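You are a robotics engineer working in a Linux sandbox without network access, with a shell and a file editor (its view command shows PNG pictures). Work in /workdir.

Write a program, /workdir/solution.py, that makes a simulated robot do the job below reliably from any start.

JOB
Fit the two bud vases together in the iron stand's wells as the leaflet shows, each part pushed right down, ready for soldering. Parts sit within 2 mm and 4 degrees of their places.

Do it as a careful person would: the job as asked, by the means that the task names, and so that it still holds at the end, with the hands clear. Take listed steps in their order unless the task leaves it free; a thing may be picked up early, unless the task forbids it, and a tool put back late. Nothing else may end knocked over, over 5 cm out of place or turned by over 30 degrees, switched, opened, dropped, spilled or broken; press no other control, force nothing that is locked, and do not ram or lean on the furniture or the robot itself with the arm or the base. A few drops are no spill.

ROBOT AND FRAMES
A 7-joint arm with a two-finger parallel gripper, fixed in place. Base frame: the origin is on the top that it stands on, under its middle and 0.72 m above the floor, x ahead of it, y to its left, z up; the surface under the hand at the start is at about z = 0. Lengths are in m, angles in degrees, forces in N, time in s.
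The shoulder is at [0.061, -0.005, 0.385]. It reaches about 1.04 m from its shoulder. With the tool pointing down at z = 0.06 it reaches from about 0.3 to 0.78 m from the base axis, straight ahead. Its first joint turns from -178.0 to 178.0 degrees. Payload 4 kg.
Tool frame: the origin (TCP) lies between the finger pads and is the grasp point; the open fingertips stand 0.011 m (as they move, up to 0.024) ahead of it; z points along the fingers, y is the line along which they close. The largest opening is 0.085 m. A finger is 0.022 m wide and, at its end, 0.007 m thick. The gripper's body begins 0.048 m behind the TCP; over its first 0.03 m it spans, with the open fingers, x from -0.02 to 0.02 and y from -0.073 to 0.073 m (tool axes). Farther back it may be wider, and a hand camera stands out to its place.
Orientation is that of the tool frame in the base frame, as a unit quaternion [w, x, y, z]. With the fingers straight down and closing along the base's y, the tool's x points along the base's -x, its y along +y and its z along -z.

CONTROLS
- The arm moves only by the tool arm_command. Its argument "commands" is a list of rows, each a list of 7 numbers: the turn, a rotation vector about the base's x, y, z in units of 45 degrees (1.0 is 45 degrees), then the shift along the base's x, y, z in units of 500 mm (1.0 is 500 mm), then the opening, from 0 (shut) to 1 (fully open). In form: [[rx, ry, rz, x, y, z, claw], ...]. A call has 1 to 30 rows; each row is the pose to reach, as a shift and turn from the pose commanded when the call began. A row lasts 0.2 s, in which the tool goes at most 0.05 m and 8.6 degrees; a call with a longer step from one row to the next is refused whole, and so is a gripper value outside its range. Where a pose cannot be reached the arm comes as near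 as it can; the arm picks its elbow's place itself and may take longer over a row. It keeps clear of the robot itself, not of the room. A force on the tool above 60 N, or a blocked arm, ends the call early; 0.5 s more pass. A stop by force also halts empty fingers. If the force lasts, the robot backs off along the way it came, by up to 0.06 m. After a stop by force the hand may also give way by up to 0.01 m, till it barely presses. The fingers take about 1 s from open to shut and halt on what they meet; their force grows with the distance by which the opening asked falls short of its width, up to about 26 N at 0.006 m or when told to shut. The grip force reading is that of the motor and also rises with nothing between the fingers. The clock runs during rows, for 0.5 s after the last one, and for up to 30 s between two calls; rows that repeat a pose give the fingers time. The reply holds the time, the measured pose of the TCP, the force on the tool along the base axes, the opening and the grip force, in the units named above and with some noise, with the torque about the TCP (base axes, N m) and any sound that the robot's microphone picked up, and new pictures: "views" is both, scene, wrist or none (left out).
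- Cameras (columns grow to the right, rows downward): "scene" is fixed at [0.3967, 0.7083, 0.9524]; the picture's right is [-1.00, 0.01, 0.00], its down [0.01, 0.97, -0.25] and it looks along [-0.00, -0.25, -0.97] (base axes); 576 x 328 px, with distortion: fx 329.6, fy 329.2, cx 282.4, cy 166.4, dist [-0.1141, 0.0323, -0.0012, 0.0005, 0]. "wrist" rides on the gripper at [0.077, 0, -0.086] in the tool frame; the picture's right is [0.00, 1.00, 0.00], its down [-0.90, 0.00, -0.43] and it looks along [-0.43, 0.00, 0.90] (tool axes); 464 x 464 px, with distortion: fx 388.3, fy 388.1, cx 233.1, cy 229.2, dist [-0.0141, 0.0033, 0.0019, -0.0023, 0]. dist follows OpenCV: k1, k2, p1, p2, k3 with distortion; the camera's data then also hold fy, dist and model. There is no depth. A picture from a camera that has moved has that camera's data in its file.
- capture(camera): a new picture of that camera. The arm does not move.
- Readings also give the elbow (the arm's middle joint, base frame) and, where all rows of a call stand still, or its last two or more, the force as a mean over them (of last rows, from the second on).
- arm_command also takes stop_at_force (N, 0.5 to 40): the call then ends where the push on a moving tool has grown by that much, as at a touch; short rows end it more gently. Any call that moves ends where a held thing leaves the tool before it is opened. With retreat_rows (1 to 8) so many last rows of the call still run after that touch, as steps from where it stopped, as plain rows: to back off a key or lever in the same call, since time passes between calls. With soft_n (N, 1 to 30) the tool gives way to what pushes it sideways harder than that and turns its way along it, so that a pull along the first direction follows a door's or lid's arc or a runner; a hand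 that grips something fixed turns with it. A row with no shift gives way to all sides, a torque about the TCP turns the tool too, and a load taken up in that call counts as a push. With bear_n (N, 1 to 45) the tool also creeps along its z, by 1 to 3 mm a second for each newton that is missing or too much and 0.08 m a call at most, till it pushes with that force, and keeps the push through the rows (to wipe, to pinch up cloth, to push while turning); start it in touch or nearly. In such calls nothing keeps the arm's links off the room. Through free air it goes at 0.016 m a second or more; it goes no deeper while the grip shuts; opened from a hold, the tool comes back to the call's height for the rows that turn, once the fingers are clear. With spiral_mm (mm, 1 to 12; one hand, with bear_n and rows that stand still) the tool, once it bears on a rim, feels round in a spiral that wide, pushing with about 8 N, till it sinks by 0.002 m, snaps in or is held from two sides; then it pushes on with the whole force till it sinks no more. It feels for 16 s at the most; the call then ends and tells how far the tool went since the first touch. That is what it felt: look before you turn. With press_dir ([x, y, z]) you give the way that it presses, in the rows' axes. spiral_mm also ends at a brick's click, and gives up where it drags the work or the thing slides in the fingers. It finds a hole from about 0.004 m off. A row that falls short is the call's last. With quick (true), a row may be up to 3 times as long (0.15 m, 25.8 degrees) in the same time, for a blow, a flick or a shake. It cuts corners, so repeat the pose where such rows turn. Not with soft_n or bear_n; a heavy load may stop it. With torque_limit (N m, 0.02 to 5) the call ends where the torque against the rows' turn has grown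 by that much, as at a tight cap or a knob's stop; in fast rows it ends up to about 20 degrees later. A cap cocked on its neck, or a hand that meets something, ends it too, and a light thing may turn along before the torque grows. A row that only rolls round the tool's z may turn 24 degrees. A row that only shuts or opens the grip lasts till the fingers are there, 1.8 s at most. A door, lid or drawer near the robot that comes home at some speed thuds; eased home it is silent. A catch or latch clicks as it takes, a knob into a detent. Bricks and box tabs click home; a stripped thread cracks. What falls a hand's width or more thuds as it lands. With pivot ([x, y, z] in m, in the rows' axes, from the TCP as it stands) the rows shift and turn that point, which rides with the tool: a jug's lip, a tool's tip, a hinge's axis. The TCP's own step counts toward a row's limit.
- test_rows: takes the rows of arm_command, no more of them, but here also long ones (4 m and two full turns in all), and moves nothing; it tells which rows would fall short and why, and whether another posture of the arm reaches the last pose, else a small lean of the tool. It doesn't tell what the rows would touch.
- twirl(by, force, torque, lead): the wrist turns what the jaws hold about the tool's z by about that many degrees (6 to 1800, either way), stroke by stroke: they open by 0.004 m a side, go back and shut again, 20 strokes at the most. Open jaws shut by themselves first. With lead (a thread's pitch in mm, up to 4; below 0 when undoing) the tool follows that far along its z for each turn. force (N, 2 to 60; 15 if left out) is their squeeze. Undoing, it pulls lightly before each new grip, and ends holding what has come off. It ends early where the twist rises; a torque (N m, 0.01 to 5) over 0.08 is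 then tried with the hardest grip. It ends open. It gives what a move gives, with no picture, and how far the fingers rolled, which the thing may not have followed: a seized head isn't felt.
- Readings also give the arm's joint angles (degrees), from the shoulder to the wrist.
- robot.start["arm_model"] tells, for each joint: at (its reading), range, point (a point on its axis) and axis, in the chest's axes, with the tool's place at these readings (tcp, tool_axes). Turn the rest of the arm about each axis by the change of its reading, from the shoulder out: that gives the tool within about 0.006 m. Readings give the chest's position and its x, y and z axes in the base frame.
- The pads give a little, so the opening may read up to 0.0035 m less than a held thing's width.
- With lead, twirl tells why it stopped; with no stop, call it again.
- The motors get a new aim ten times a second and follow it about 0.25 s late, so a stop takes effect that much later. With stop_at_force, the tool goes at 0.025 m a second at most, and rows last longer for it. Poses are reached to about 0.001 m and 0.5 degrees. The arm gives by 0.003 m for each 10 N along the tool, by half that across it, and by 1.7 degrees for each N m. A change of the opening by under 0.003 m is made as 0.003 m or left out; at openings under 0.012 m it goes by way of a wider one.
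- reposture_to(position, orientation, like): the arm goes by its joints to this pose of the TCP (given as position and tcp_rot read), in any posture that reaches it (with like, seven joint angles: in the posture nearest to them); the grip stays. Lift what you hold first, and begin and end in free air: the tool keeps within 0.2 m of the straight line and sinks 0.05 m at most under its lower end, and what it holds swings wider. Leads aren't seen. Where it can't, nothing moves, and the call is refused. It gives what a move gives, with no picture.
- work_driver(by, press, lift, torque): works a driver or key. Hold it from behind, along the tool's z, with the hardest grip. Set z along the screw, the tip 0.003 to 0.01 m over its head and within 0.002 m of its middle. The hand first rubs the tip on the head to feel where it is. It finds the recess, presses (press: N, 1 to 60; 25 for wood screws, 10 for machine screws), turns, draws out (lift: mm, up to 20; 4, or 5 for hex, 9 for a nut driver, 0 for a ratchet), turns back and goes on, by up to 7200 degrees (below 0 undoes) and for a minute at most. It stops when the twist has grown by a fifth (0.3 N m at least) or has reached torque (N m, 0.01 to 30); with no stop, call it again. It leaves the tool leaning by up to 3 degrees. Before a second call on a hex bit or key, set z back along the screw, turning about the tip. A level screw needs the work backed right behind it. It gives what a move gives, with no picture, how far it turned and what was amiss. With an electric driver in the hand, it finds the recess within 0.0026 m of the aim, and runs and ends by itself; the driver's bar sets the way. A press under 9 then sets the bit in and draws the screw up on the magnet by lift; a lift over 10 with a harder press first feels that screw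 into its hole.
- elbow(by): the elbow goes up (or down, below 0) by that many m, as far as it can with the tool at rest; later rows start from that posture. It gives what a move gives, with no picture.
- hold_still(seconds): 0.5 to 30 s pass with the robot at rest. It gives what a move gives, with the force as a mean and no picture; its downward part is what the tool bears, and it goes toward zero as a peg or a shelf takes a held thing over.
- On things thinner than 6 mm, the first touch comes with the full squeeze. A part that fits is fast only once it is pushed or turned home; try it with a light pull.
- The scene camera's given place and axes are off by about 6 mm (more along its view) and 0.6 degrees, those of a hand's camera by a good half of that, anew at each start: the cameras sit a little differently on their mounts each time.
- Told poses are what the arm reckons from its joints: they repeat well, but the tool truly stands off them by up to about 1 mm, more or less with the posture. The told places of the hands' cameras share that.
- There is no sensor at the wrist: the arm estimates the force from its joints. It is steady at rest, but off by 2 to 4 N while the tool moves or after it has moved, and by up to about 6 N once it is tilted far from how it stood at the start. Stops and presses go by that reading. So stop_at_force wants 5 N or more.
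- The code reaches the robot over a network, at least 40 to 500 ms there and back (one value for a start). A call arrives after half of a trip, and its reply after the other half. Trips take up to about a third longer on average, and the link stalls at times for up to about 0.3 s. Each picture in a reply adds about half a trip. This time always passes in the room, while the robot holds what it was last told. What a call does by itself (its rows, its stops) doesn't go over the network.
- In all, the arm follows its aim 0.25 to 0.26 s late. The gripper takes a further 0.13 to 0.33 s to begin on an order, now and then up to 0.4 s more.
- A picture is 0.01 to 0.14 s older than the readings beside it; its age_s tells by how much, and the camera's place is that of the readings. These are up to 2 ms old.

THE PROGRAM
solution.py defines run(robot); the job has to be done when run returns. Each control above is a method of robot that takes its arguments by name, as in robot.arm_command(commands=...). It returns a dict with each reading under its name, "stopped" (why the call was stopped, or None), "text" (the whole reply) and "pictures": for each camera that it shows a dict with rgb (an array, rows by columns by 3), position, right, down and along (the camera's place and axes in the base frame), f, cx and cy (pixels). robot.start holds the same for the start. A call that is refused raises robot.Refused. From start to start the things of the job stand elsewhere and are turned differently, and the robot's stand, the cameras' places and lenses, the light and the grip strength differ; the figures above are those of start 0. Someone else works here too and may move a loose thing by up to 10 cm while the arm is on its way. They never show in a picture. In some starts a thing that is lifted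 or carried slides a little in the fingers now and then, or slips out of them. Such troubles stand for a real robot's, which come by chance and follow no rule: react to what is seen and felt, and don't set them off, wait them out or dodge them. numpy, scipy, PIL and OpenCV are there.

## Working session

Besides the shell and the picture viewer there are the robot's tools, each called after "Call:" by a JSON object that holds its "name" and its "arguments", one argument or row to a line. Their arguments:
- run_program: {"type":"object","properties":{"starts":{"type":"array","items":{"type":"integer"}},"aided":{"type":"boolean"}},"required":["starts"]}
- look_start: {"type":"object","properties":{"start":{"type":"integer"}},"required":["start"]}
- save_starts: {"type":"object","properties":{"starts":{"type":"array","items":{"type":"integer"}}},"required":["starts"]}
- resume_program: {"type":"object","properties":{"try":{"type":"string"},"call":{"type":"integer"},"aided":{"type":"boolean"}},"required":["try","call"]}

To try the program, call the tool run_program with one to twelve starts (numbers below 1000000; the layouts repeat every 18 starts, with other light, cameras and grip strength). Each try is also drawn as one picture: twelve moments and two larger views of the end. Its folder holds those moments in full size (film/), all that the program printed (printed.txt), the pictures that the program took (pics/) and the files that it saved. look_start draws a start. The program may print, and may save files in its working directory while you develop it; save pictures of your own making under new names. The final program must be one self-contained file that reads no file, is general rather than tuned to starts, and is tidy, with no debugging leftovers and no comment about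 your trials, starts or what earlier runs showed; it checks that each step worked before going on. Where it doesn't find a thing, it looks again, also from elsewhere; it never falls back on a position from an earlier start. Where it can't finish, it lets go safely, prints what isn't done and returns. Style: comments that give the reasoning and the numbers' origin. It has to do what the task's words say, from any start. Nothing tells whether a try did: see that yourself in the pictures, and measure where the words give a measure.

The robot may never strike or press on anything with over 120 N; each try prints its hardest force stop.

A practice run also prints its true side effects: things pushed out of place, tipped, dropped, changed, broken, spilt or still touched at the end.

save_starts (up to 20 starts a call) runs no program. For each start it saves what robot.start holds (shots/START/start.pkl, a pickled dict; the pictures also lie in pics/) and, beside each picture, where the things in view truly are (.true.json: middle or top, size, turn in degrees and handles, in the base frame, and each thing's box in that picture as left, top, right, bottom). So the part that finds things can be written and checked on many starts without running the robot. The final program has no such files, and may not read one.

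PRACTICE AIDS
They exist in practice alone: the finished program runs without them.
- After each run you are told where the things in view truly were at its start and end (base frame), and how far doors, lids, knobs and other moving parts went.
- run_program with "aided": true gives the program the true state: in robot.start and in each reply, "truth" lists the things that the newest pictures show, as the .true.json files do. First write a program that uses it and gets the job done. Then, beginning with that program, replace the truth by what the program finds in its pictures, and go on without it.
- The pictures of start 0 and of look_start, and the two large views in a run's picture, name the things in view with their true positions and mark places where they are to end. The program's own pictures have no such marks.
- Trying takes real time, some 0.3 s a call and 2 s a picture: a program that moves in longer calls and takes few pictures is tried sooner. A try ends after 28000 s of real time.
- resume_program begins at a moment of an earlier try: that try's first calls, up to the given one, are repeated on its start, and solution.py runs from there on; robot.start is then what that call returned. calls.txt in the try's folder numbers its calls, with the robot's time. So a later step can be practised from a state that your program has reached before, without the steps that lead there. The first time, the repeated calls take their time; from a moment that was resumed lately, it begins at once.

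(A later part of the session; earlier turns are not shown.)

```bash
cd /workdir; ls; wc -l src/* tmp/*.py; cat src/p1_model.py src/p2_geometry.py
```

```text
old
pics
runs
shots
solution.py
src
start0
tmp
   85 src/p1_model.py
  198 src/p2_geometry.py
  156 src/p3_vision.py
  205 src/p4_fit.py
   15 tmp/a.py
  158 tmp/aided.py
   39 tmp/cal1.py
   29 tmp/dev.py
   35 tmp/geo.py
   28 tmp/head.py
   10 tmp/mont.py
   28 tmp/prof.py
   42 tmp/prof2.py
   12 tmp/t1.py
    7 tmp/t10.py
   27 tmp/t11.py
   27 tmp/t12.py
   24 tmp/t2.py
    9 tmp/t3.py
   18 tmp/t4.py
   28 tmp/t5.py
   14 tmp/t6.py
   34 tmp/t7.py
   11 tmp/t8.py
    3 tmp/t9.py
 1242 total
"""Fit two bud vases together in the wells of the iron stand.

Every part is turned, so its profile tells which edges it shows in any pose. All the seeing works
one way: draw those edges, and move the pose until they lie on the edges in the wrist picture. That
finds the parts, follows them in the fingers and checks them once they are placed. The force on the
tool tells whether a part has gone right down.

Lengths are in metres and angles in degrees, unless they are marked otherwise.
"""
from collections import Counter
from dataclasses import dataclass, replace

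import cv2
import numpy as np
from scipy.optimize import least_squares
from scipy.spatial.transform import Rotation

MM = 1e-3
UP = np.array([0.0, 0.0, 1.0])

# ---------------------------------------------------------------- the things of the job
# Their sizes are measured from close pictures. Only their places are left to be found.

BOARD_TOP = 0.012
BOARD_HALF = np.array([0.27, 0.12])
PEGS = ((0.233, 0.004), (0.226, -0.070))    # at each end of the board: along it, away from the robot
PEG_RADIUS, PEG_TOP = 0.006, 0.020
STAND_TOP = 0.034                           # the stand is in the board's middle, in line with it
STAND_HALF = np.array([0.078, 0.034])
WELL_OFFSET, WELL_RADIUS, WELL_DEPTH = 0.045, 0.0246, 0.006
SIDES = (-1, 1)                             # the two wells


@dataclass(frozen=True, eq=False)
class Kind:
    name: str
    profile: np.ndarray     # corners of the outline, (radius, height), from the bottom up
    bores: np.ndarray       # radii of the holes in the bottom and top faces
    ledge: float            # height of the face that the next part rests on
    grip: float             # height at which the pads hold it
    overlap: float          # how far the fingertips go past that
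    leans: tuple            # how far its axis leans when it has fallen over (the profile's hull)
    brass: bool

    @property
    def height(self):
        return self.profile[-1, 1]

    def radius(self, height):
        return np.interp(height, self.profile[:, 1], self.profile[:, 0])

    @property
    def width(self):
        return 2 * self.radius(self.grip)


def kind_in_mm(name, profile, bores, ledge, grip, overlap, leans, brass=False):
    sizes = (np.array(size) * MM for size in (profile, bores, ledge, grip, overlap))
    return Kind(name, *sizes, leans, brass)


FOOT = kind_in_mm(
    'foot', [(23, 0), (24, 1), (24, 14.7), (20.5, 18), (14, 21.5), (10.1, 24), (10.1, 27.7),
             (6.4, 27.7), (6.4, 45.4), (5, 47)],
    bores=(0, 3.8), ledge=27.7, grip=39, overlap=8.5, leans=(120,))
BEAD = kind_in_mm(
    'bead', [(11.6, 0), (13.4, 2.1), (13.9, 5), (13.4, 7.9), (11.6, 10)],
    bores=(7.9, 7.9), ledge=10, grip=5, overlap=3, leans=(90,), brass=True)
BELLY = kind_in_mm(
    'belly', [(13.2, 0), (13.4, 10), (17.4, 28), (22.9, 48), (26.6, 64), (27.1, 78), (23.1, 78),
              (23.1, 83.3), (21.5, 85)],
    bores=(7.9, 20.5), ledge=78, grip=71, overlap=13, leans=(78, 180))
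SHOULDER = kind_in_mm(
    'shoulder', [(27.2, 0), (26.8, 7.3), (25.4, 14.2), (18, 21), (10.6, 26), (10.6, 29), (6.4, 29),
                 (6.4, 46.4), (5, 48)],
    bores=(24.5, 3.8), ledge=29, grip=40, overlap=8, leans=(120,))
NECK = kind_in_mm(
    'neck', [(11, 0), (9.5, 9), (9.3, 18), (9.5, 27), (11, 36), (6.4, 36), (6.4, 43.4), (5, 45)],
    bores=(7.9, 3.8), ledge=36, grip=35, overlap=20, leans=(90,))
MOUTH = kind_in_mm(
    'mouth', [(12, 0), (12, 11), (14, 18), (22.1, 26.7), (21.3, 28)],
    bores=(7.9, 0), ledge=28, grip=26.7, overlap=11, leans=(69, 180), brass=True)

# The leaflet's order. Each of its steps is done in both wells before the next one.
STEPS = (FOOT, BEAD, BELLY, SHOULDER, BEAD, NECK, MOUTH)


# ---------------------------------------------------------------- geometry

def unit(v):
    return v / np.linalg.norm(v, axis=-1, keepdims=True)


def turn(rotvec):
    return Rotation.from_rotvec(rotvec).as_matrix()


def heading(degrees):
    return np.array([np.cos(np.radians(degrees)), np.sin(np.radians(degrees)), 0.0])


def bearing(v):
    return np.degrees(np.arctan2(v[1], v[0]))


def nearest_turn(degrees, to):
    """The same angle, give or take whole turns, that is nearest to another."""
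    return to + (degrees - to + 180) % 360 - 180


def grid(*axes):
    """All combinations of evenly spaced values; each axis is (low, high, step)."""
    values = [np.linspace(low, high, round((high - low) / step) + 1) for low, high, step in axes]
    return np.stack(np.meshgrid(*values, indexing='ij'), -1).reshape(-1, len(axes))


def fingertip(width):
    """How far the fingertips stand ahead of the TCP. The fingers swing on 57 mm links, which
    gives the stated 11 mm when open and 24 mm when nearly shut."""
    return 0.024 - 0.057 * (1 - np.sqrt(1 - ((width / 2 - 0.006) / 0.057) ** 2))


def finger_boxes(width):
    """Pad, finger and linkage on the tool's +y side, each as (low corner, high corner)."""
    tip, inner = fingertip(width), width / 2
    return [((-0.0115, inner, tip - 0.038), (0.0115, inner + 0.009, tip)),
            ((-0.015, inner + 0.005, tip - 0.045), (0.015, inner + 0.022, tip - 0.015)),
            ((-0.020, inner + 0.002, -0.048), (0.020, min(0.073, inner + 0.045), tip - 0.042))]


# The +y halves of the gripper's body, the wrist, and the camera with its bracket.
BODY_BOXES = [((-0.021, 0, -0.100), (0.021, 0.073, -0.048)),
              ((-0.038, 0, -0.145), (0.038, 0.045, -0.078)),
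              ((-0.046, 0, -0.340), (0.046, 0.046, -0.145)),
              ((0.000, 0, -0.190), (0.085, 0.050, -0.130)),
              ((0.030, 0, -0.135), (0.110, 0.025, -0.066))]


def hand_points(width):
    """Points all over the outside of the hand, in the tool frame."""
    points = []
    for low, high in finger_boxes(width) + BODY_BOXES:
        box = grid(*((a, b, min(b - a, 0.012)) for a, b in zip(low, high)))
        points.append(box[(np.isclose(box, low) | np.isclose(box, high)).any(1)])
    points = np.vstack(points)
    return np.vstack([points, points * [1, -1, 1]])


@dataclass(frozen=True, eq=False)
class Part:
    """A turned part: the middle of its bottom face and the direction from there to its top."""
    kind: Kind
    base: np.ndarray
    axis: np.ndarray

    @property
    def middle(self):
        return self.at(self.kind.height / 2)

    @property
    def lean(self):
        return np.degrees(np.arccos(np.clip(self.axis[2], -1, 1)))

    @property
    def lying(self):
        return 30 < self.lean < 150

    def at(self, height):
        return self.base + np.multiply.outer(height, self.axis)

    def moved(self, rotation, shift):
        return Part(self.kind, rotation @ self.base + shift, rotation @ self.axis)

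    def slices(self):
        """Its cross-sections, as rows of x, y, radius, and lowest and highest z."""
        heights = np.union1d(self.kind.profile[:, 1] - 1e-6, np.arange(0, self.kind.height, 6 * MM))
        radii, (x, y, z) = self.kind.radius(heights), self.at(heights).T
        rise = radii * np.sin(np.radians(self.lean))
        return np.c_[x, y, radii, z - rise, z + rise]

    @property
    def bottom(self):
        return self.slices()[:, 3].min()

    @property
    def top(self):
        return self.slices()[:, 4].max()

    def depth(self, points):
        """How deep the points lie in the part, taken as solid; negative outside."""
        z = (points - self.base) @ self.axis
        r = np.sqrt(np.maximum(((points - self.base) ** 2).sum(-1) - z * z, 0))
        return np.minimum(self.kind.radius(z) - r, np.minimum(z, self.kind.height - z))

    def runs_into(self, thing):
        """Whether its axis runs through another thing, so that both can't be there."""
        return thing.depth(self.at(np.linspace(0.1, 0.9, 9) * self.kind.height)).max() > -3 * MM

    def edges(self, eye, spacing):
        """Points and tangents of the lines that show from the eye: the outline, the sharp
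        creases and the bores in the end faces. Nothing is hidden yet."""
        h = (eye - self.base) @ self.axis
        out = eye - self.base - h * self.axis + 1e-9
        rho, e1 = np.linalg.norm(out), unit(out)
        frame = np.array([e1, np.cross(self.axis, e1), self.axis])
        corners = np.vstack([[0, 0], self.kind.profile, [0, self.kind.height]])
        runs = np.diff(corners, axis=0)
        normals = unit(runs)[:, ::-1] * [1, -1]
        rows = []                                   # radius, height, angle, tangent (r, angle, z)

        def ring(r, z, keep):
            a = np.linspace(0, 2 * np.pi, int(2 * np.pi * r / spacing) + 4, endpoint=False)
            rows.extend((r, z, angle, 0, 1, 0) for angle in a[keep(a)])

        def facing(i, r, z, angle):
            return normals[i, 0] * (rho * np.cos(angle) - r) + normals[i, 1] * (h - z) > 0

        for i in range(1, len(runs)):
            r, z = corners[i]
            if normals[i - 1, 0] * normals[i, 1] > normals[i - 1, 1] * normals[i, 0]:   # convex
                sharp = normals[i - 1] @ normals[i] < 0.77                      # over 40 degrees
                join = np.logical_or if sharp else np.logical_xor
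                ring(r, z, lambda a: join(facing(i - 1, r, z, a), facing(i, r, z, a)))
            if normals[i, 0] > 0.01:                # the two lines where the sight grazes a cone
                cos = (r - normals[i, 1] / normals[i, 0] * (h - z)) / rho
                count = round(np.linalg.norm(runs[i]) / spacing) if abs(cos) < 1 else 0
                rows.extend((*(corners[i] + (k + 0.5) / count * runs[i]), side * np.arccos(cos),
                             runs[i, 0], 0, runs[i, 1]) for k in range(count) for side in SIDES)
        if h < 0 and self.kind.bores[0]:
            ring(self.kind.bores[0], 0, np.isfinite)
        if h > self.kind.height and self.kind.bores[1]:
            ring(self.kind.bores[1], self.kind.height, np.isfinite)
        r, z, a, dr, da, dz = np.array(rows).T
        c, s = np.cos(a), np.sin(a)
        return (self.base + np.c_[r * c, r * s, z] @ frame,
                unit(np.c_[dr * c - da * s, dr * s + da * c, dz]) @ frame)


def resting(kind, leans):
    """The kind's poses on a level surface, over the origin; lying ones every 15 degrees round."""
    parts = []
    for lean in leans:
        sin, cos = np.sin(np.radians(lean)), np.cos(np.radians(lean))
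        for direction in range(0, 360, 15 if lean % 180 else 360):
            part = Part(kind, np.zeros(3), sin * heading(direction) + cos * UP)
            parts.append(replace(part, base=-np.append(part.middle[:2], part.bottom)))
    return parts


@dataclass(frozen=True, eq=False)
class Stand:
    """The iron stand: the middle of its top face and the direction through its wells."""
    middle: np.ndarray
    axis: np.ndarray

    @property
    def frame(self):
        return np.array([self.axis, np.cross(UP, self.axis), UP])

    def well(self, side):
        return self.middle + side * WELL_OFFSET * self.axis

    def moved(self, rotation, shift):
        return Stand(rotation @ self.middle + shift, rotation @ self.axis)

    def depth(self, points):
        """How deep the points lie in the stand, taken as solid; negative outside."""
        local = (points - self.middle) @ self.frame.T
        return np.minimum((STAND_HALF - abs(local[..., :2])).min(-1), -local[..., 2])

    def edges(self, eye, spacing):
        """The rims of the top face and of the wells, which show from anywhere above."""
        a = np.arange(0, 2 * np.pi, spacing / WELL_RADIUS)
        points, tangents = [], []
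        for side in SIDES:
            points.append(WELL_RADIUS * np.c_[np.cos(a), np.sin(a)] + [side * WELL_OFFSET, 0])
            tangents.append(np.c_[-np.sin(a), np.cos(a)])
            for along, across in (np.eye(2), np.eye(2)[::-1]):
                t = np.arange(spacing - STAND_HALF @ along, STAND_HALF @ along, spacing)
                points.append(np.outer(t, along) + side * STAND_HALF * across)
                tangents.append(np.tile(along, (len(t), 1)))
        level = self.frame[:2]
        return self.middle + np.vstack(points) @ level, np.vstack(tangents) @ level
```

```bash
cd /workdir; cat src/p3_vision.py src/p4_fit.py
```

```text
# ---------------------------------------------------------------- pictures

DARK_LEVEL = 25     # grey levels added before taking contrasts, so that grain in the dark is no edge
CLEAR_EDGE = 0.04   # contrast per pixel that counts as half an edge; grain gives about 0.01
DIRECTIONS = 12     # of edges, in half a turn


def pixels(picture, in_camera):
    """Project points given in a camera's own axes through its lens (OpenCV's model)."""
    depth = np.maximum(in_camera[..., 2], 1e-3)
    x, y = in_camera[..., 0] / depth, in_camera[..., 1] / depth
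    k1, k2, p1, p2, k3 = picture.get('dist', np.zeros(5))
    r2 = np.minimum(x * x + y * y, 1.5)             # the polynomial only holds inside the picture
    scale = 1 + r2 * (k1 + r2 * (k2 + r2 * k3))
    u = picture['f'] * (x * scale + 2 * p1 * x * y + p2 * (r2 + 2 * x * x))
    v = picture.get('fy', picture['f']) * (y * scale + p1 * (r2 + 2 * y * y) + 2 * p2 * x * y)
    return np.stack([u + picture['cx'], v + picture['cy']], -1)


def camera_axes(picture):
    u, _, vt = np.linalg.svd(np.stack([picture['right'], picture['down'], picture['along']], 1))
    return u @ vt


def tool_axes(reply):
    return Rotation.from_quat(np.roll(reply['tcp_rot'], -1)).as_matrix()


class Mount:
    """Where the wrist camera sits in the tool frame: as told at first, later as calibrated."""

    def __init__(self, reply):
        picture, tool = reply['pictures']['wrist'], tool_axes(reply)
        self.axes = self.told_axes = tool.T @ camera_axes(picture)
        self.place = self.told_place = tool.T @ (picture['position'] - np.array(reply['position']))


class View:
    """A wrist picture with the pose of the tool that took it."""

    def __init__(self, reply, mount):
        self.picture, self.mount = reply['pictures']['wrist'], mount
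        self.tcp, self.width = np.array(reply['position']), reply['width']
        self.tool = camera_axes(self.picture) @ mount.told_axes.T   # finer than tcp_rot's digits
        self.image = cv2.GaussianBlur(self.picture['rgb'].astype(np.float32), (0, 0), 0.7)
        self._maps = {}

    @property
    def eye(self):
        return self.tcp + self.tool @ self.mount.place

    def project(self, points):
        return pixels(self.picture, (points - self.eye) @ (self.tool @ self.mount.axes))

    def inside(self, uv, margin=3):
        return ((uv >= margin) & (uv < np.array(self.image.shape[1::-1]) - 1 - margin)).all(-1)

    def shows(self, points):
        """Whether each point is in the picture, with no finger in the line of sight."""
        seen = self.inside(self.project(points))
        for mirror in ([1, 1, 1], [1, -1, 1]):
            eye = self.mount.place * mirror
            rays = (points - self.tcp) @ self.tool * mirror - eye + 1e-12
            for box in finger_boxes(self.width):
                t = (np.array(box)[:, None] - eye) / rays
                enter, leave = t.min(0).max(1), t.max(0).min(1)
                seen &= (enter > leave) | (enter > 1) | (leave < 0)
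        return seen

    def outline(self, thing, others=(), step=3):
        """The thing's visible edge points, about step pixels apart, their normals in the picture,
        and the share of its edges that neither the fingers nor the other parts hide."""
        eye = self.eye
        points, tangents = thing.edges(
            eye, step * np.linalg.norm(thing.middle - eye) / self.picture['f'])
        rays = unit(eye - points)
        near = np.geomspace(MM, 0.09, 24)[:, None]
        front = thing.depth(points[:, None] + near * rays[:, None]).max(1) < 0.15 * MM
        points, tangents, rays = points[front], tangents[front], rays[front]
        keep = self.shows(points)
        for other in others:
            to_other = ((other.middle - points) * rays).sum(1)[:, None]
            passing = np.linalg.norm(points + to_other * rays - other.middle, axis=1)
            if passing.min() < 0.05:                # no part reaches farther from its middle
                along = np.maximum(to_other + np.linspace(-0.05, 0.05, 34), MM)
                keep &= other.depth(points[:, None] + along[..., None] * rays[:, None]).max(1) < 0
        points, tangents = points[keep], tangents[keep]
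        along = unit(self.project(points + 1e-4 * tangents) - self.project(points) + 1e-9)
        return points, along[:, ::-1] * [1, -1], keep.mean()

    def edge_maps(self, spread):
        """For each direction, how clearly (0 to 1) an edge across it lies within spread pixels."""
        if spread not in self._maps:
            level = cv2.blur(self.image.mean(2), (5, 5)) + DARK_LEVEL
            gx, gy = (cv2.Sobel(self.image, cv2.CV_32F, *d, scale=1 / 8) for d in ((1, 0), (0, 1)))
            xx, xy, yy = ((a * b).mean(2) / level ** 2 for a, b in ((gx, gx), (gx, gy), (gy, gy)))
            disc = cv2.getStructuringElement(cv2.MORPH_ELLIPSE, (2 * spread + 1,) * 2)
            maps = []
            for angle in np.arange(DIRECTIONS) * np.pi / DIRECTIONS:
                c, s = float(np.cos(angle)), float(np.sin(angle))
                across = np.maximum(c * c * xx + 2 * c * s * xy + s * s * yy, 0)
                edge = np.sqrt(across) - 1.5 * np.sqrt(np.maximum(xx + yy - across, 0))
                edge = np.maximum(edge, 0) ** 2
                edge = edge / (edge + CLEAR_EDGE ** 2)
                maps.append(cv2.GaussianBlur(cv2.dilate(edge, disc), (0, 0), 0.5 + spread / 2))
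            self._maps[spread] = np.array(maps)
        return self._maps[spread]

    def edge_scores(self, points, normals, spread):
        """The mean edge response for each of many placings of the same edge points."""
        angle = np.arctan2(normals[:, 1], normals[:, 0])
        direction = np.round(angle / np.pi * DIRECTIONS).astype(int) % DIRECTIONS
        uv = self.project(points)
        seen = self.inside(uv)
        u, v = np.moveaxis(np.round(uv * seen[..., None]).astype(int), -1, 0)
        return (self.edge_maps(spread)[direction, v, u] * seen).mean(-1)

    def nearest_edges(self, points, normals, reach):
        """Along each normal: the offset in pixels of the best edge within reach, and how
        clear (0 to 1) it is."""
        t = np.arange(-reach - 1, reach + 1.01, 0.25)
        uv = (self.project(points)[:, None] + t[:, None] * normals[:, None]).astype(np.float32)
        colours = cv2.remap(self.image, uv[..., 0], uv[..., 1], cv2.INTER_CUBIC,
                            borderMode=cv2.BORDER_REPLICATE)
        slope = np.sqrt(((colours[:, 4:] - colours[:, :-4]) ** 2).mean(2))      # per pixel
        t = t[2:-2]
        peak = (slope[:, 2:-2] >= slope[:, 1:-3]) & (slope[:, 2:-2] >= slope[:, 3:-1])
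        merit = np.sqrt(slope[:, 2:-2]) * peak * np.exp(-(t[2:-2] / reach) ** 2)
        rows, best = np.arange(len(uv)), merit.argmax(1) + 2
        left, top, right = (slope[rows, best + k] for k in (-2, 0, 2))
        fine = np.clip((right - left) / np.maximum(2 * top - left - right, 1e-3) / 4, -0.25, 0.25)
        edge = (top * (merit.max(1) > 0) / (colours[rows, best + 2].mean(1) + DARK_LEVEL)) ** 2
        return t[best] + fine, edge / (edge + CLEAR_EDGE ** 2)

    def agreement(self, thing, others=()):
        """The share of the thing's visible outline that has an edge within a pixel, and the
        share of its outline that is visible."""
        points, normals, in_sight = self.outline(thing, others)
        if len(points) < 10:
            return 0.0, 0.0
        offsets, clear = self.nearest_edges(points, normals, 1.5)
        return (clear * np.exp(-offsets ** 4)).mean(), in_sight

    def brass_share(self, part):
        """The share of the part's picture that is brass-coloured. Blue is under half of red on
        brass, about 0.8 of it on the board, and more still on the grey metal."""
        heights, angles = grid((0.15, 0.85, 0.1), (0, 6, 0.5)).T
        heights = heights * part.kind.height
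        e1 = unit(np.cross(part.axis, self.eye - part.base))
        out = np.outer(np.cos(angles), e1) + np.outer(np.sin(angles), np.cross(part.axis, e1))
        points = part.at(heights) + 0.8 * part.kind.radius(heights)[:, None] * out
        u, v = np.round(self.project(points[self.shows(points)])).astype(int).T
        red, _, blue = self.image[v, u].T
        return np.mean(blue < 0.6 * red - 5) if len(u) else 0.0


# ---------------------------------------------------------------- matching things to pictures

# Likeness of a thing to its pictures: about 0.6 in its true pose and 0.2 where it is not.
PLAUSIBLE, CONVINCING = 0.33, 0.48
TILE = 0.04         # an outline worked out for the middle of such a square serves for all of it


class Freedom:
    """The ways in which a thing may be moved to match a picture: shifts along some directions and
    turns (in radians) about some axes through a pivot, each with how far it is expected to go."""

    def __init__(self, pivot, shifts, turns=()):
        self.pivot = pivot
        self.shifts, self.turns = (np.reshape([v for v, _ in ways], (-1, 3))
                                   for ways in (shifts, turns))
        self.spreads = np.array([spread for _, spread in (*shifts, *turns)])

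    def motion(self, amounts):
        """Rotation and shift for one row of amounts, or a stack of them for several rows."""
        n = len(self.shifts)
        rotation = turn(amounts[..., n:] @ self.turns)
        return rotation, self.pivot - rotation @ self.pivot + amounts[..., :n] @ self.shifts

    def velocities(self, points):
        return [*self.shifts, *(np.cross(axis, points - self.pivot) for axis in self.turns)]


def sliding(thing):
    """The freedom of a thing on a level surface."""
    return Freedom(thing.middle, [(heading(0), 0.01), (heading(90), 0.01)], [(UP, 0.3)])


def scan(view, thing, freedom, amounts, spread, others=()):
    """How well the thing's outline meets edges after each of the given motions."""
    points, normals, _ = view.outline(thing, others, step=2 + spread)
    if len(points) < 10:
        return np.zeros(len(amounts))
    rotation, shift = freedom.motion(amounts)
    return view.edge_scores(points @ rotation.transpose(0, 2, 1) + shift[:, None], normals, spread)


def refine(views, thing, freedom, others=(), reaches=(2, 2, 1.5, 1.5)):
    """Pull the thing's outline onto the nearest edges by robust least squares, seeking them
    ever fewer pixels away."""
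    amounts, prior = np.zeros(len(freedom.spreads)), np.diag(freedom.spreads ** -2)
    for reach in reaches:
        moved = thing.moved(*freedom.motion(amounts))
        rows = [np.zeros((0, len(amounts) + 2))]
        for view in views:
            points, normals, _ = view.outline(moved, others)
            if len(points):
                uv = view.project(points)
                slopes = [((view.project(points + 1e-4 * v) - uv) * normals).sum(1) / 1e-4
                          for v in freedom.velocities(points)]
                rows.append(np.column_stack([*slopes, *view.nearest_edges(points, normals, reach)]))
        rows, step = np.vstack(rows), 0 * amounts
        slopes, offsets, clear = rows[:, :-2], rows[:, -2], rows[:, -1]
        for _ in range(5):
            weighted = slopes.T * clear / (1 + ((offsets - slopes @ step) / (reach / 3)) ** 2)
            step = np.linalg.solve(weighted @ slopes + prior, weighted @ offsets - prior @ amounts)
        amounts = amounts + step
    return thing.moved(*freedom.motion(amounts))


def likeness(views, part, others=()):
    """How much the pictures look like this part in this pose, from 0 to 1: the agreement of its
    edges, marked down for the wrong colour. A glint can whiten most of a brass part."""
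    total, weight = 0.0, 0.05                       # so that a mere glimpse counts for little
    for view in views:
        agreed, in_sight = view.agreement(part, others)
        if agreed:
            brass = view.brass_share(part)
            colour = np.clip(brass / 0.1 if part.kind.brass else (0.6 - brass) / 0.3, 0, 1)
            total, weight = total + in_sight ** 2 * agreed * colour, weight + in_sight ** 2
    return total / weight


def locate(views, part, others=(), span=8 * MM):
    """Find a resting part near where it is thought to be: the best of a grid of shifts, refined.
    A lying part may also have rolled round, or have one end up on something."""
    freedom = sliding(part)
    amounts = grid((-span, span, MM), (-span, span, MM), (-0.2 * part.lying, 0.2 * part.lying, 0.1))
    scores = sum(scan(view, part, freedom, amounts, 1, others) for view in views)
    part = part.moved(*freedom.motion(amounts[scores.argmax()]))
    if part.lying:
        freedom = Freedom(part.middle, [(heading(0), 0.01), (heading(90), 0.01), (UP, 0.5 * MM)],
                          [(UP, 0.3), (unit(np.cross(UP, part.axis)), 0.02)])
    return refine(views, part, freedom, others)


def search(views, templates, places, others, count):
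    """Try each template (a part resting over the origin) all over the tiles at the given places.
    Returns so many of the best distinct matches, each located in all the views."""
    shifts = grid(*[(-TILE / 2, TILE / 2, 2.5 * MM)] * 2, (0, 0, 1))
    hits = []
    for view in views:
        for place in places[view.shows(places)]:
            for template in templates:
                part = replace(template, base=template.base + place)
                scores = scan(view, part, sliding(part), shifts, 2)
                hits.append((scores.max(), replace(part, base=part.base + shifts[scores.argmax()])))
    best = []
    for _, part in sorted(hits, key=lambda hit: -hit[0]):
        if len(best) < count and not any(alike(part, other) for other in best):
            best.append(part)
    return [locate(views, part, others) for part in best]


def alike(a, b):
    """Whether two matches are one and the same part in one pose."""
    return a.kind is b.kind and np.linalg.norm(a.base - b.base) < 6 * MM and a.axis @ b.axis > 0.9


def follow_in_hand(view, part):
    """Where a held part truly is, given where it was held. The pads leave it free to slide,
    mostly downward, and to swing about the line between them. A shadow can pass for an edge, so
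    a jump has to fit clearly better than staying put."""
    closing = view.tool[:, 1]
    level = unit(np.cross(closing, UP))

    def freedom(part):
        return Freedom(part.at(part.kind.grip),
                       [(level, 1.5 * MM), (-UP, 5 * MM), (closing, 0.5 * MM)],
                       [(closing, 0.05), (level, 0.03)])

    slides = grid((-4 * MM, 4 * MM, MM), (-3 * MM, 22 * MM, MM), (0, 0, 1), (0, 0, 1),
                  (-0.1, 0.1, 0.05))
    jumps = []
    for swing in np.arange(-0.7, 0.71, 0.05):
        swung = part.moved(*freedom(part).motion(np.array([0, 0, 0, swing, 0])))
        scores = scan(view, swung, freedom(swung), slides, 1)
        jumps.append((scores.max(), swung.moved(*freedom(swung).motion(slides[scores.argmax()]))))
    jumped = max(jumps, key=lambda jump: jump[0])[1]
    stayed, jumped = (refine([view], guess, freedom(guess)) for guess in (part, jumped))
    needed = max(likeness([view], stayed) + 0.04, PLAUSIBLE)
    return jumped if likeness([view], jumped) > needed else stayed


def find_board(picture, ruled_out):
    """The board's rough middle and direction, from the scene picture. It is the cream oblong with
    a bluish one, the stand, in its middle. Red over blue tells them apart, also in shadow."""
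    cell = 0.006
    points = grid((-0.6, 1.2, cell), (-1.2, 1.2, cell), (BOARD_TOP, BOARD_TOP, 1)).reshape(301, -1, 3)
    uv = pixels(picture, (points - picture['position']) @ camera_axes(picture)).astype(np.float32)
    red, _, blue = cv2.split(cv2.blur(picture['rgb'].astype(np.float32), (3, 3)) + DARK_LEVEL)
    warmth = np.log(red / blue)
    warmth = np.clip(warmth - np.median(warmth), -0.15, 0.15)   # brass is no warmer than the board
    plan = cv2.remap(warmth, uv[..., 0], uv[..., 1], cv2.INTER_LINEAR)
    allowed = abs(np.linalg.norm(points, axis=-1) - 0.55) < 0.25    # the arm's reach
    for place in ruled_out:
        allowed &= np.linalg.norm(points - place, axis=-1) > 0.1
    offsets = grid(*[(-0.33, 0.33, cell)] * 2).reshape(111, 111, 2)
    boards = []
    for angle in range(0, 180, 5):
        local = abs(offsets @ np.c_[heading(angle), heading(angle + 90)][:2])
        score = allowed.astype(float)
        for half, sign in ((BOARD_HALF, 1), (STAND_HALF, -1)):
            within = (local < half).all(-1)
            around = (local < half + 0.03).all(-1) & ~within
            contrast = cv2.filter2D(plan, -1, within / within.sum() - around / around.sum())
            score *= np.maximum(sign * contrast, 0)
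        boards.append((score.max(), points.reshape(-1, 3)[score.argmax()], heading(angle)))
    return max(boards, key=lambda board: board[0])[1:]


def find_stand(view, guess, span, others=()):
    """The stand as one picture shows it, within span of a guess."""
    step = np.linalg.norm(view.eye - guess.middle) / 100            # about 4 pixels
    amounts = grid((-span, span, step), (-span, span, step), (-0.2, 0.2, 0.04))
    scores = scan(view, guess, sliding(guess), amounts, 3, others)
    stand = guess.moved(*sliding(guess).motion(amounts[scores.argmax()]))
    return refine([view], stand, sliding(stand), others, (4, 3, 2))


def calibrate(views, stand):
    """Fit the camera's mount and the stand's place together. The views differ in the hand's
    turn and height, so an error of the mount cannot pass for a shift of the stand."""
    mount, freedom = views[0].mount, sliding(stand)
    expected = np.array([3 * MM] * 3 + [0.006] * 3)         # the mount's stated tolerance

    def assume(x):
        mount.place, mount.axes = mount.told_place + x[:3], turn(x[3:6]) @ mount.told_axes
        return stand.moved(*freedom.motion(x[6:]))

    def misfit(x):
        now = assume(x)
        return np.concatenate([x[:6] / expected] + [
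            clear * ((view.project(now.middle + local @ now.frame) * normals).sum(1) - seen)
            for view, local, normals, seen, clear in matches])

    x = np.zeros(9)
    stands = [find_stand(view, assume(x), 0.02) for view in views]  # the views disagree at first
    for reach in (6, 5, 4, 3, 2, 1.5, 1.5):
        matches = []
        for view, there in zip(views, stands):
            points, normals, _ = view.outline(there)
            if len(points):
                offsets, clear = view.nearest_edges(points, normals, reach)
                matches.append((view, (points - there.middle) @ there.frame.T, normals,
                                (view.project(points) * normals).sum(1) + offsets, clear))
        x = least_squares(misfit, x, loss='cauchy', f_scale=reach / 4, x_scale=MM).x
        stands = [assume(x)] * len(views)
    return stands[0]
```

```bash
cd /workdir; cat tmp/aided.py; cat tmp/dev.py
```

```text
import numpy as np, pickle, cv2
from scipy.spatial.transform import Rotation as Rot
MM=1e-3
import builtins
_f=open('dbg.txt','w')
def print(*a): builtins.print(*a,file=_f,flush=True)
BOARD_Z=0.012
PROF={
 'foot':[(24,0),(24,12),(17,19),(9.5,24),(9.5,27.5),(6.3,27.5),(6.3,47)],
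 'bead':[(11,0),(13.5,3),(13.5,7),(11,10)],
 'belly':[(10,0),(20,40),(27,65),(27,78),(24,78),(24,85)],
 'shoulder':[(27,0),(27,8),(22,18),(11,26),(10.5,29),(6.3,29),(6.3,48)],
 'neck':[(10.5,0),(10.5,36),(6.3,36),(6.3,45)],
 'mouth':[(12,0),(12,12),(14,19),(22,26),(22,28)]}
PROF={k:np.array(v)*MM for k,v in PROF.items()}
NAME={'vase foot':'foot','brass bead':'bead','engraved belly':'belly','vase shoulder':'shoulder','vase neck':'neck','flared mouth':'mouth'}
GRIP={'foot':(0.0126,0.0305),'bead':(0.027,0.002),'belly':(0.054,0.058),'shoulder':(0.0126,0.032),'neck':(0.021,0.015),'mouth':(0.044,0.016)}
STEPS=[('foot',0.028,0.034),('bead',0.0555,0.075),('belly',0.066,0.075),('shoulder',0.144,0.151),('bead',0.173,0.192),('neck',0.183,0.192),('mouth',0.219,0.228)]
def tip(w):
    s=(w/2-0.0059)/0.057
    return 0.024-0.057*(1-np.sqrt(1-s*s))
def orient(yaw,tilt=0):
    return Rot.from_euler('ZY',[yaw,tilt],degrees=True).as_matrix()@np.diag([1.,-1,-1])
def hand_points(w):
    t=tip(w);h=w/2
    B=[(-.012,.012,h,h+.009,t-.015,t),(-.015,.015,h,h+.022,t-.04,t-.015),(-.02,.02,0.3*h,min(.073,h+.045),-.048,t-.04),(-.021,.021,0,.073,-.078,-.048),
       (-.038,.038,0,.045,-.145,-.078),(-.02,.02,0,.073,-.1,-.078),(-.046,.046,0,.046,-.26,-.145),(0,.085,0,.05,-.19,-.13),(.03,.11,0,.025,-.135,-.066)]
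    P=[]
    for x0,x1,y0,y1,z0,z1 in B:
        g=np.stack(np.meshgrid(np.linspace(x0,x1,int((x1-x0)/.01)+2),np.linspace(y0,y1,int((y1-y0)/.01)+2),[z0,z1]),-1).reshape(-1,3)
        P+=[g,g*[1,-1,1]]
    return np.vstack(P)
def clearance(P,obst,board):
    c=1.
    for kind,base in obst:
        pr=PROF[kind]; rmax=np.maximum.accumulate(pr[::-1,0])[::-1]
        z=P[:,2]-base[2]
        d=np.linalg.norm(P[:,:2]-base[:2],axis=1)-np.interp(z-.004,pr[:,1],rmax)
        c=min(c,np.maximum(d,z-pr[-1,1]).min())
    cen,u,v=board; a=(P[:,:2]-cen)@u; b=(P[:,:2]-cen)@v
    c=min(c,np.maximum(np.maximum(abs(a)-.078,abs(b)-.034),P[:,2]-.034).min())
    c=min(c,np.maximum(b+.135+.45*P[:,2],P[:,2]-.27).min())
    return c
class Arm:
    def __init__(s,robot):
        s.r=robot;s.last=robot.start;s.p=np.array(robot.start['position']);s.g=1.;s.tilt=0.;s.log=[]
        s.yaw=180. if robot.start['joint angles'][6]>0 else -180.
    def go(s,p=None,yaw=None,tilt=None,w=None,step=.035,hold=1,tag=None,views='wrist',free=True,**kw):
        p=s.p if p is None else np.array(p,float);yaw=s.yaw if yaw is None else yaw;tilt=s.tilt if tilt is None else tilt
        if w is not None: s.g=float(np.clip(w/.085,0,1))
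        if abs(yaw-s.yaw)>140: s.go((s.p+p)/2,(s.yaw+yaw)/2,(s.tilt+tilt)/2,step=step,hold=0)
        y0=s.yaw;d=p-s.p;n=int(min(28,max(1,np.ceil(np.linalg.norm(d)/step),np.ceil(np.hypot(yaw-s.yaw,tilt-s.tilt)/7))));R0=orient(s.yaw,s.tilt)
        rows=[[*(Rot.from_matrix(orient(s.yaw+f*(yaw-s.yaw),s.tilt+f*(tilt-s.tilt))@R0.T).as_rotvec(degrees=True)/45),*(d*f/.5),s.g] for f in np.arange(1,n+1)/n]
        rows=np.array(rows+[rows[-1]]*min(hold,30-n)).tolist()
        if tag: kw['views']=views
        L=s.last=s.r.arm_command(commands=rows,**kw)
        s.p,s.yaw,s.tilt=p,yaw,tilt
        e=np.array(L['position'])-p
        if L['stopped'] or (free and np.linalg.norm(e)>.003):
            if 'as much as' not in str(L['stopped']): print('   ! resync',L['time_s'],L['position'],np.round(e*1e3,1),L['stopped'])
            s.p=np.array(L['position'])
            if L['stopped']:
                q=L['tcp_rot'];R=Rot.from_quat([*q[1:],q[0]]).as_matrix()@np.diag([1.,-1,-1]);y,t,_=Rot.from_matrix(R).as_euler('ZYX',degrees=True)
                if abs((y-s.yaw+180)%360-180)>1 or abs(t-s.tilt)>1: s.yaw=(y0+yaw)/2+(y-(y0+yaw)/2+180)%360-180;s.tilt=t
        elif free and hold: s.p=s.p+.3*e
        if 'sound' in L: print('   ! sound',L['sound'])
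        M=dict(L); M['pictures']={k:{**v,'rgb':None} for k,v in L['pictures'].items()}; s.log.append((tag,M))
        return L
    def show(s,tag):
        L=s.last;print('  ',tag,L['time_s'],L['position'],'F',L.get('mean force',L['force']),'w',L['width'],'gf',L['grasp_force'])
def things(L): return [(NAME[t['name']],np.r_[t['centre'][:2],t['foot_top_z'][0]],t['tilt']) for t in L['truth'] if t['name'] in NAME]
def run(robot):
    a=Arm(robot)
    try: job(robot,a)
    finally: pickle.dump(a.log,open('log.pkl','wb'))
def job(robot,a):
    parts=[(k,b) for k,b,t in things(robot.start)]
    cen=np.mean([b[:2] for k,b in parts],0); nat=45. if cen[1]>.3 else 0.
    a.go([*a.p[:2],.37]); v=np.array([np.cos(np.radians(nat)),np.sin(np.radians(nat))]);u=np.array([-v[1],v[0]])
    L=a.go([*(cen+.04*v),.33],nat,tag='first',hold=2)
    cen=np.array([t['centre'][:2] for t in L['truth'] if 'stand' in t['name']][0]); print(cen,[t for t in L['truth'] if 'stand' in t['name']]); board=(cen,u,v)
    for s_ in (-1,1): a.go([*(cen+.04*v+s_*.13*u),.33],nat,tag='survey',hold=2)
    for dy,z in ((-100,.24),(0,.17),(100,.17)):
        y=nat+dy; a.go([*(cen+orient(y)[:2,0]*.0),z],y,tag='cal',hold=2)
    built=[]
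    def safe(): return max([.1]+[b[2]+PROF[k][-1,1] for k,b in built])+.02
    def travel(p,yaw,tilt,below,**kw):
        z=max(safe()+below,p[2])
        if a.p[2]<z-.005: a.go([*a.p[:2],z],hold=0)
        a.go([*p[:2],z],yaw,tilt,hold=0)
        return a.go(p,hold=2,**kw)
    for si,(kind,seat,top) in enumerate(STEPS):
        todo=[-1,1]
        while todo:
            side=todo[0]
            print('==',kind,side)
            d,th=GRIP[kind];op=min(.085,d+.018)
            HP=hand_points(op)
            i=min([i for i,(k,b) in enumerate(parts) if k==kind],key=lambda i:np.linalg.norm(parts[i][1][:2]-cen))
            base=parts.pop(i)[1]
            for attempt in range(4):
                best=None
                for tilt in (0,10,-10,18,-18):
                    for yaw in nat+np.arange(-130,131,10):
                        R=orient(yaw,tilt); p=base+[0,0,th+.011*abs(np.sin(np.radians(tilt)))]-R[:,2]*tip(d)
                        c=clearance(p+HP@R.T,parts+built,board)
                        bg=base[:2]-orient(yaw)[:2,0]*.07-cen
                        sc=min(c,.012)*1e3-abs(tilt)*.25-abs(yaw-nat)*.01-20*max(0,abs(bg@u)-.27,abs(bg@v)-.12)
                        if best is None or sc>best[0]: best=(sc,c,yaw,tilt,p-base)
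                _,c,yaw,tilt,off=best; print('   plan',np.round(base,3),'clear %.1f'%(c*1e3),yaw,tilt)
                moved=False
                for h in (.11,.045,0):
                    if h>.1: L=travel(base+off+[0,0,h],yaw,tilt,.03,tag=kind+' look',w=op)
                    else: L=a.go(base+off+[0,0,h],tag=kind+' look',hold=2,step=.015)
                    c=[b for k,b,t in things(L) if k==kind and np.linalg.norm(b-base)<.02]
                    if not c or np.linalg.norm(c[0]-base)>.002:
                        print('   ! MOVED at',h,c); moved=True
                        a.go([*a.p[:2],.25]);L=a.go([*(cen+.04*v),.36],nat,0,w=.085,tag='resurvey',views='both')
                        new=[(k,b) for k,b,t in things(L) if k==kind and b[2]<.02 and all(np.linalg.norm(b-q)>.003 for _,q in parts)]
                        print(new); base=new[0][1]; break
                if not moved: break
            a.go(w=0,hold=3,tag=kind+' grip'); a.show('grip'); off=np.array(a.last['position'])-base; R0=orient(yaw,tilt); inhand=-R0.T@off
            def held(L):
                T=things(L); e=np.array(L['position'])+orient(a.yaw,a.tilt)@inhand
                c=min([x for x in T if x[0]==kind],key=lambda x:np.linalg.norm(x[1]-e),default=None)
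                if c is None or np.linalg.norm(c[1]-e)>.0016 or c[2]>1: print('   ! INHAND',L['time_s'],None if c is None else (np.round(orient(a.yaw).T@(c[1]-e)*1e3,1),c[2]),L['width'],L['stopped'])
                return c
            held(a.go(a.p+[0,0,.02],step=.01,tag=kind+' lifted'))
            well=cen+side*.045*u
            y2=nat-side*90
            offv=-orient(y2,tilt)@inhand
            L=travel(np.r_[well,top+.06]+offv,y2,tilt,offv[2],tag=kind+' over'); c=held(L)
            if L['width']<d-.005 or c is None:
                a.go([*(cen+.04*v),.36],nat,0,w=.085,tag='lost',views='both')
                new=[(k,b,t) for k,b,t in things(a.last) if k==kind and all(np.linalg.norm(b-q)>.003 for _,q in parts+built)]
                print('   ! LOST',base,new)
                if len(new)!=1 or new[0][2]>3: return
                parts.append(new[0][:2]); continue
            if si: well=[b for k,b,t in things(L) if k==STEPS[si-1][0] and abs(b[2]-STEPS[si-1][1])<.004 and np.linalg.norm(b[:2]-well)<.02][0][:2]
            L=a.go(np.r_[well,top+.004]+offv,tag=kind+' hover',hold=2,step=.015); c=held(L)
            if np.linalg.norm(c[1]-np.r_[well,top+.004])>.0018:
                offv=np.array(L['position'])-c[1]; a.go(np.r_[well,top+.004]+offv,hold=2)
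            L=a.go(np.r_[well,seat-.005]+offv,step=.0015,stop_at_force=6,free=False,hold=0)
            print('   seat err %.1f'%((L['position'][2]-offv[2]-seat)*1e3)); a.show('touch')
            if L['position'][2]-offv[2]-seat>.002:
                L=a.go(hold=3,bear_n=10,spiral_mm=3,free=False,press_dir=[0,0,-1]); a.p=np.array(L['position'])
                print('   SPIRAL seat err %.1f'%((L['position'][2]-offv[2]-seat)*1e3),[x for x in L['text'].split('\n') if x.split(':')[0] not in L]); a.show('spiral')
            a.go(a.p-[0,0,.004],hold=2,free=False,step=.002); a.show('push')
            if side>0 and si%3==2:
                a.go(a.p+[0,0,.011],hold=2,free=False,step=.002); a.show('pull')
                a.go(a.p-[0,0,.007],hold=2,free=False,step=.002); a.show('back')
            else: a.go(a.p+[0,0,.004],hold=2,free=False,step=.002); a.show('relax')
            a.go(w=op,hold=2,free=False)
            a.go(a.p+[0,0,.05],step=.015,hold=0,free=False)
            L=a.go(a.p+[0,0,.04],hold=2,tag=kind+' done')
            c=min([x for x in things(L) if x[0]==kind],key=lambda x:np.linalg.norm(x[1]-np.r_[well,seat]))
            print('   done',np.round((c[1]-np.r_[cen+side*.045*u,seat])*1e3,1),c[2])
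            built.append((kind,np.r_[well,seat])); todo.pop(0)
import sys,glob,pickle,json,os,time
import numpy as np, cv2
np.set_printoptions(suppress=True,linewidth=200,precision=3)
for f in sorted(glob.glob('/workdir/src/p[0-9]*.py')): exec(compile(open(f).read(),f,'exec'))
NAME={'vase foot':'FOOT','brass bead':'BEAD','engraved belly':'BELLY','vase shoulder':'SHOULDER','vase neck':'NECK','flared mouth':'MOUTH'}
def loadrun(d):
    s=int(d.split('start')[1]); L=pickle.load(open(d+'/log.pkl','rb'))
    start=pickle.load(open(f'/workdir/shots/{s}/start.pkl','rb')) if os.path.exists(f'/workdir/shots/{s}/start.pkl') else None
    files=[f for f in sorted(glob.glob(d+'/pics/*_wrist.png'),key=lambda f:int(os.path.basename(f).split('_')[0])) if '000_' not in f]
    out=[]
    for (t,l),f in zip([(t,l) for t,l in L if 'wrist' in l['pictures']],files):
        l['pictures']['wrist']['rgb']=cv2.imread(f)[:,:,::-1].copy(); out.append((t,l))
    return start,out
def truth(l):
    return [(Part(globals()[NAME[t['name']]],np.r_[t['centre'][:2],t['foot_top_z'][0]],UP),t['tilt']) for t in l['truth'] if t['name'] in NAME]
def overlay(view,things,others=(),sc=3,pad=12,gamma=.7,size=None):
    P,n,_=view.outline(things,others,step=2); uv=view.project(P)
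    im=cv2.resize((255*(view.picture['rgb'][:,:,::-1]/255.)**gamma).astype(np.uint8),None,fx=sc,fy=sc,interpolation=cv2.INTER_CUBIC)
    for p in uv: cv2.circle(im,(int(round((p[0]+.5)*sc-.5)),int(round((p[1]+.5)*sc-.5))),1 if sc>2 else 0,(0,255,0),-1)
    lo=np.maximum(uv.min(0)-pad,0).astype(int)*sc; hi=(uv.max(0)+pad).astype(int)*sc
    im=im[lo[1]:hi[1],lo[0]:hi[0]]
    if size: f=size/max(im.shape[:2]); im=cv2.resize(im,None,fx=f,fy=f,interpolation=cv2.INTER_AREA)
    return im
def montage(ims,cols,out='/workdir/tmp/m.png'):
    h=max(i.shape[0] for i in ims); w=max(i.shape[1] for i in ims)
    M=np.zeros(((len(ims)+cols-1)//cols*h,cols*w,3),np.uint8)
    for k,i in enumerate(ims): M[k//cols*h:k//cols*h+i.shape[0],k%cols*w:k%cols*w+i.shape[1]]=i
    cv2.imwrite(out,M)
RUNS=['/workdir/runs/006_start2']+[f'/workdir/runs/007_start{s}' for s in (0,1,3,4,5,6,7,8,9,10)]
```

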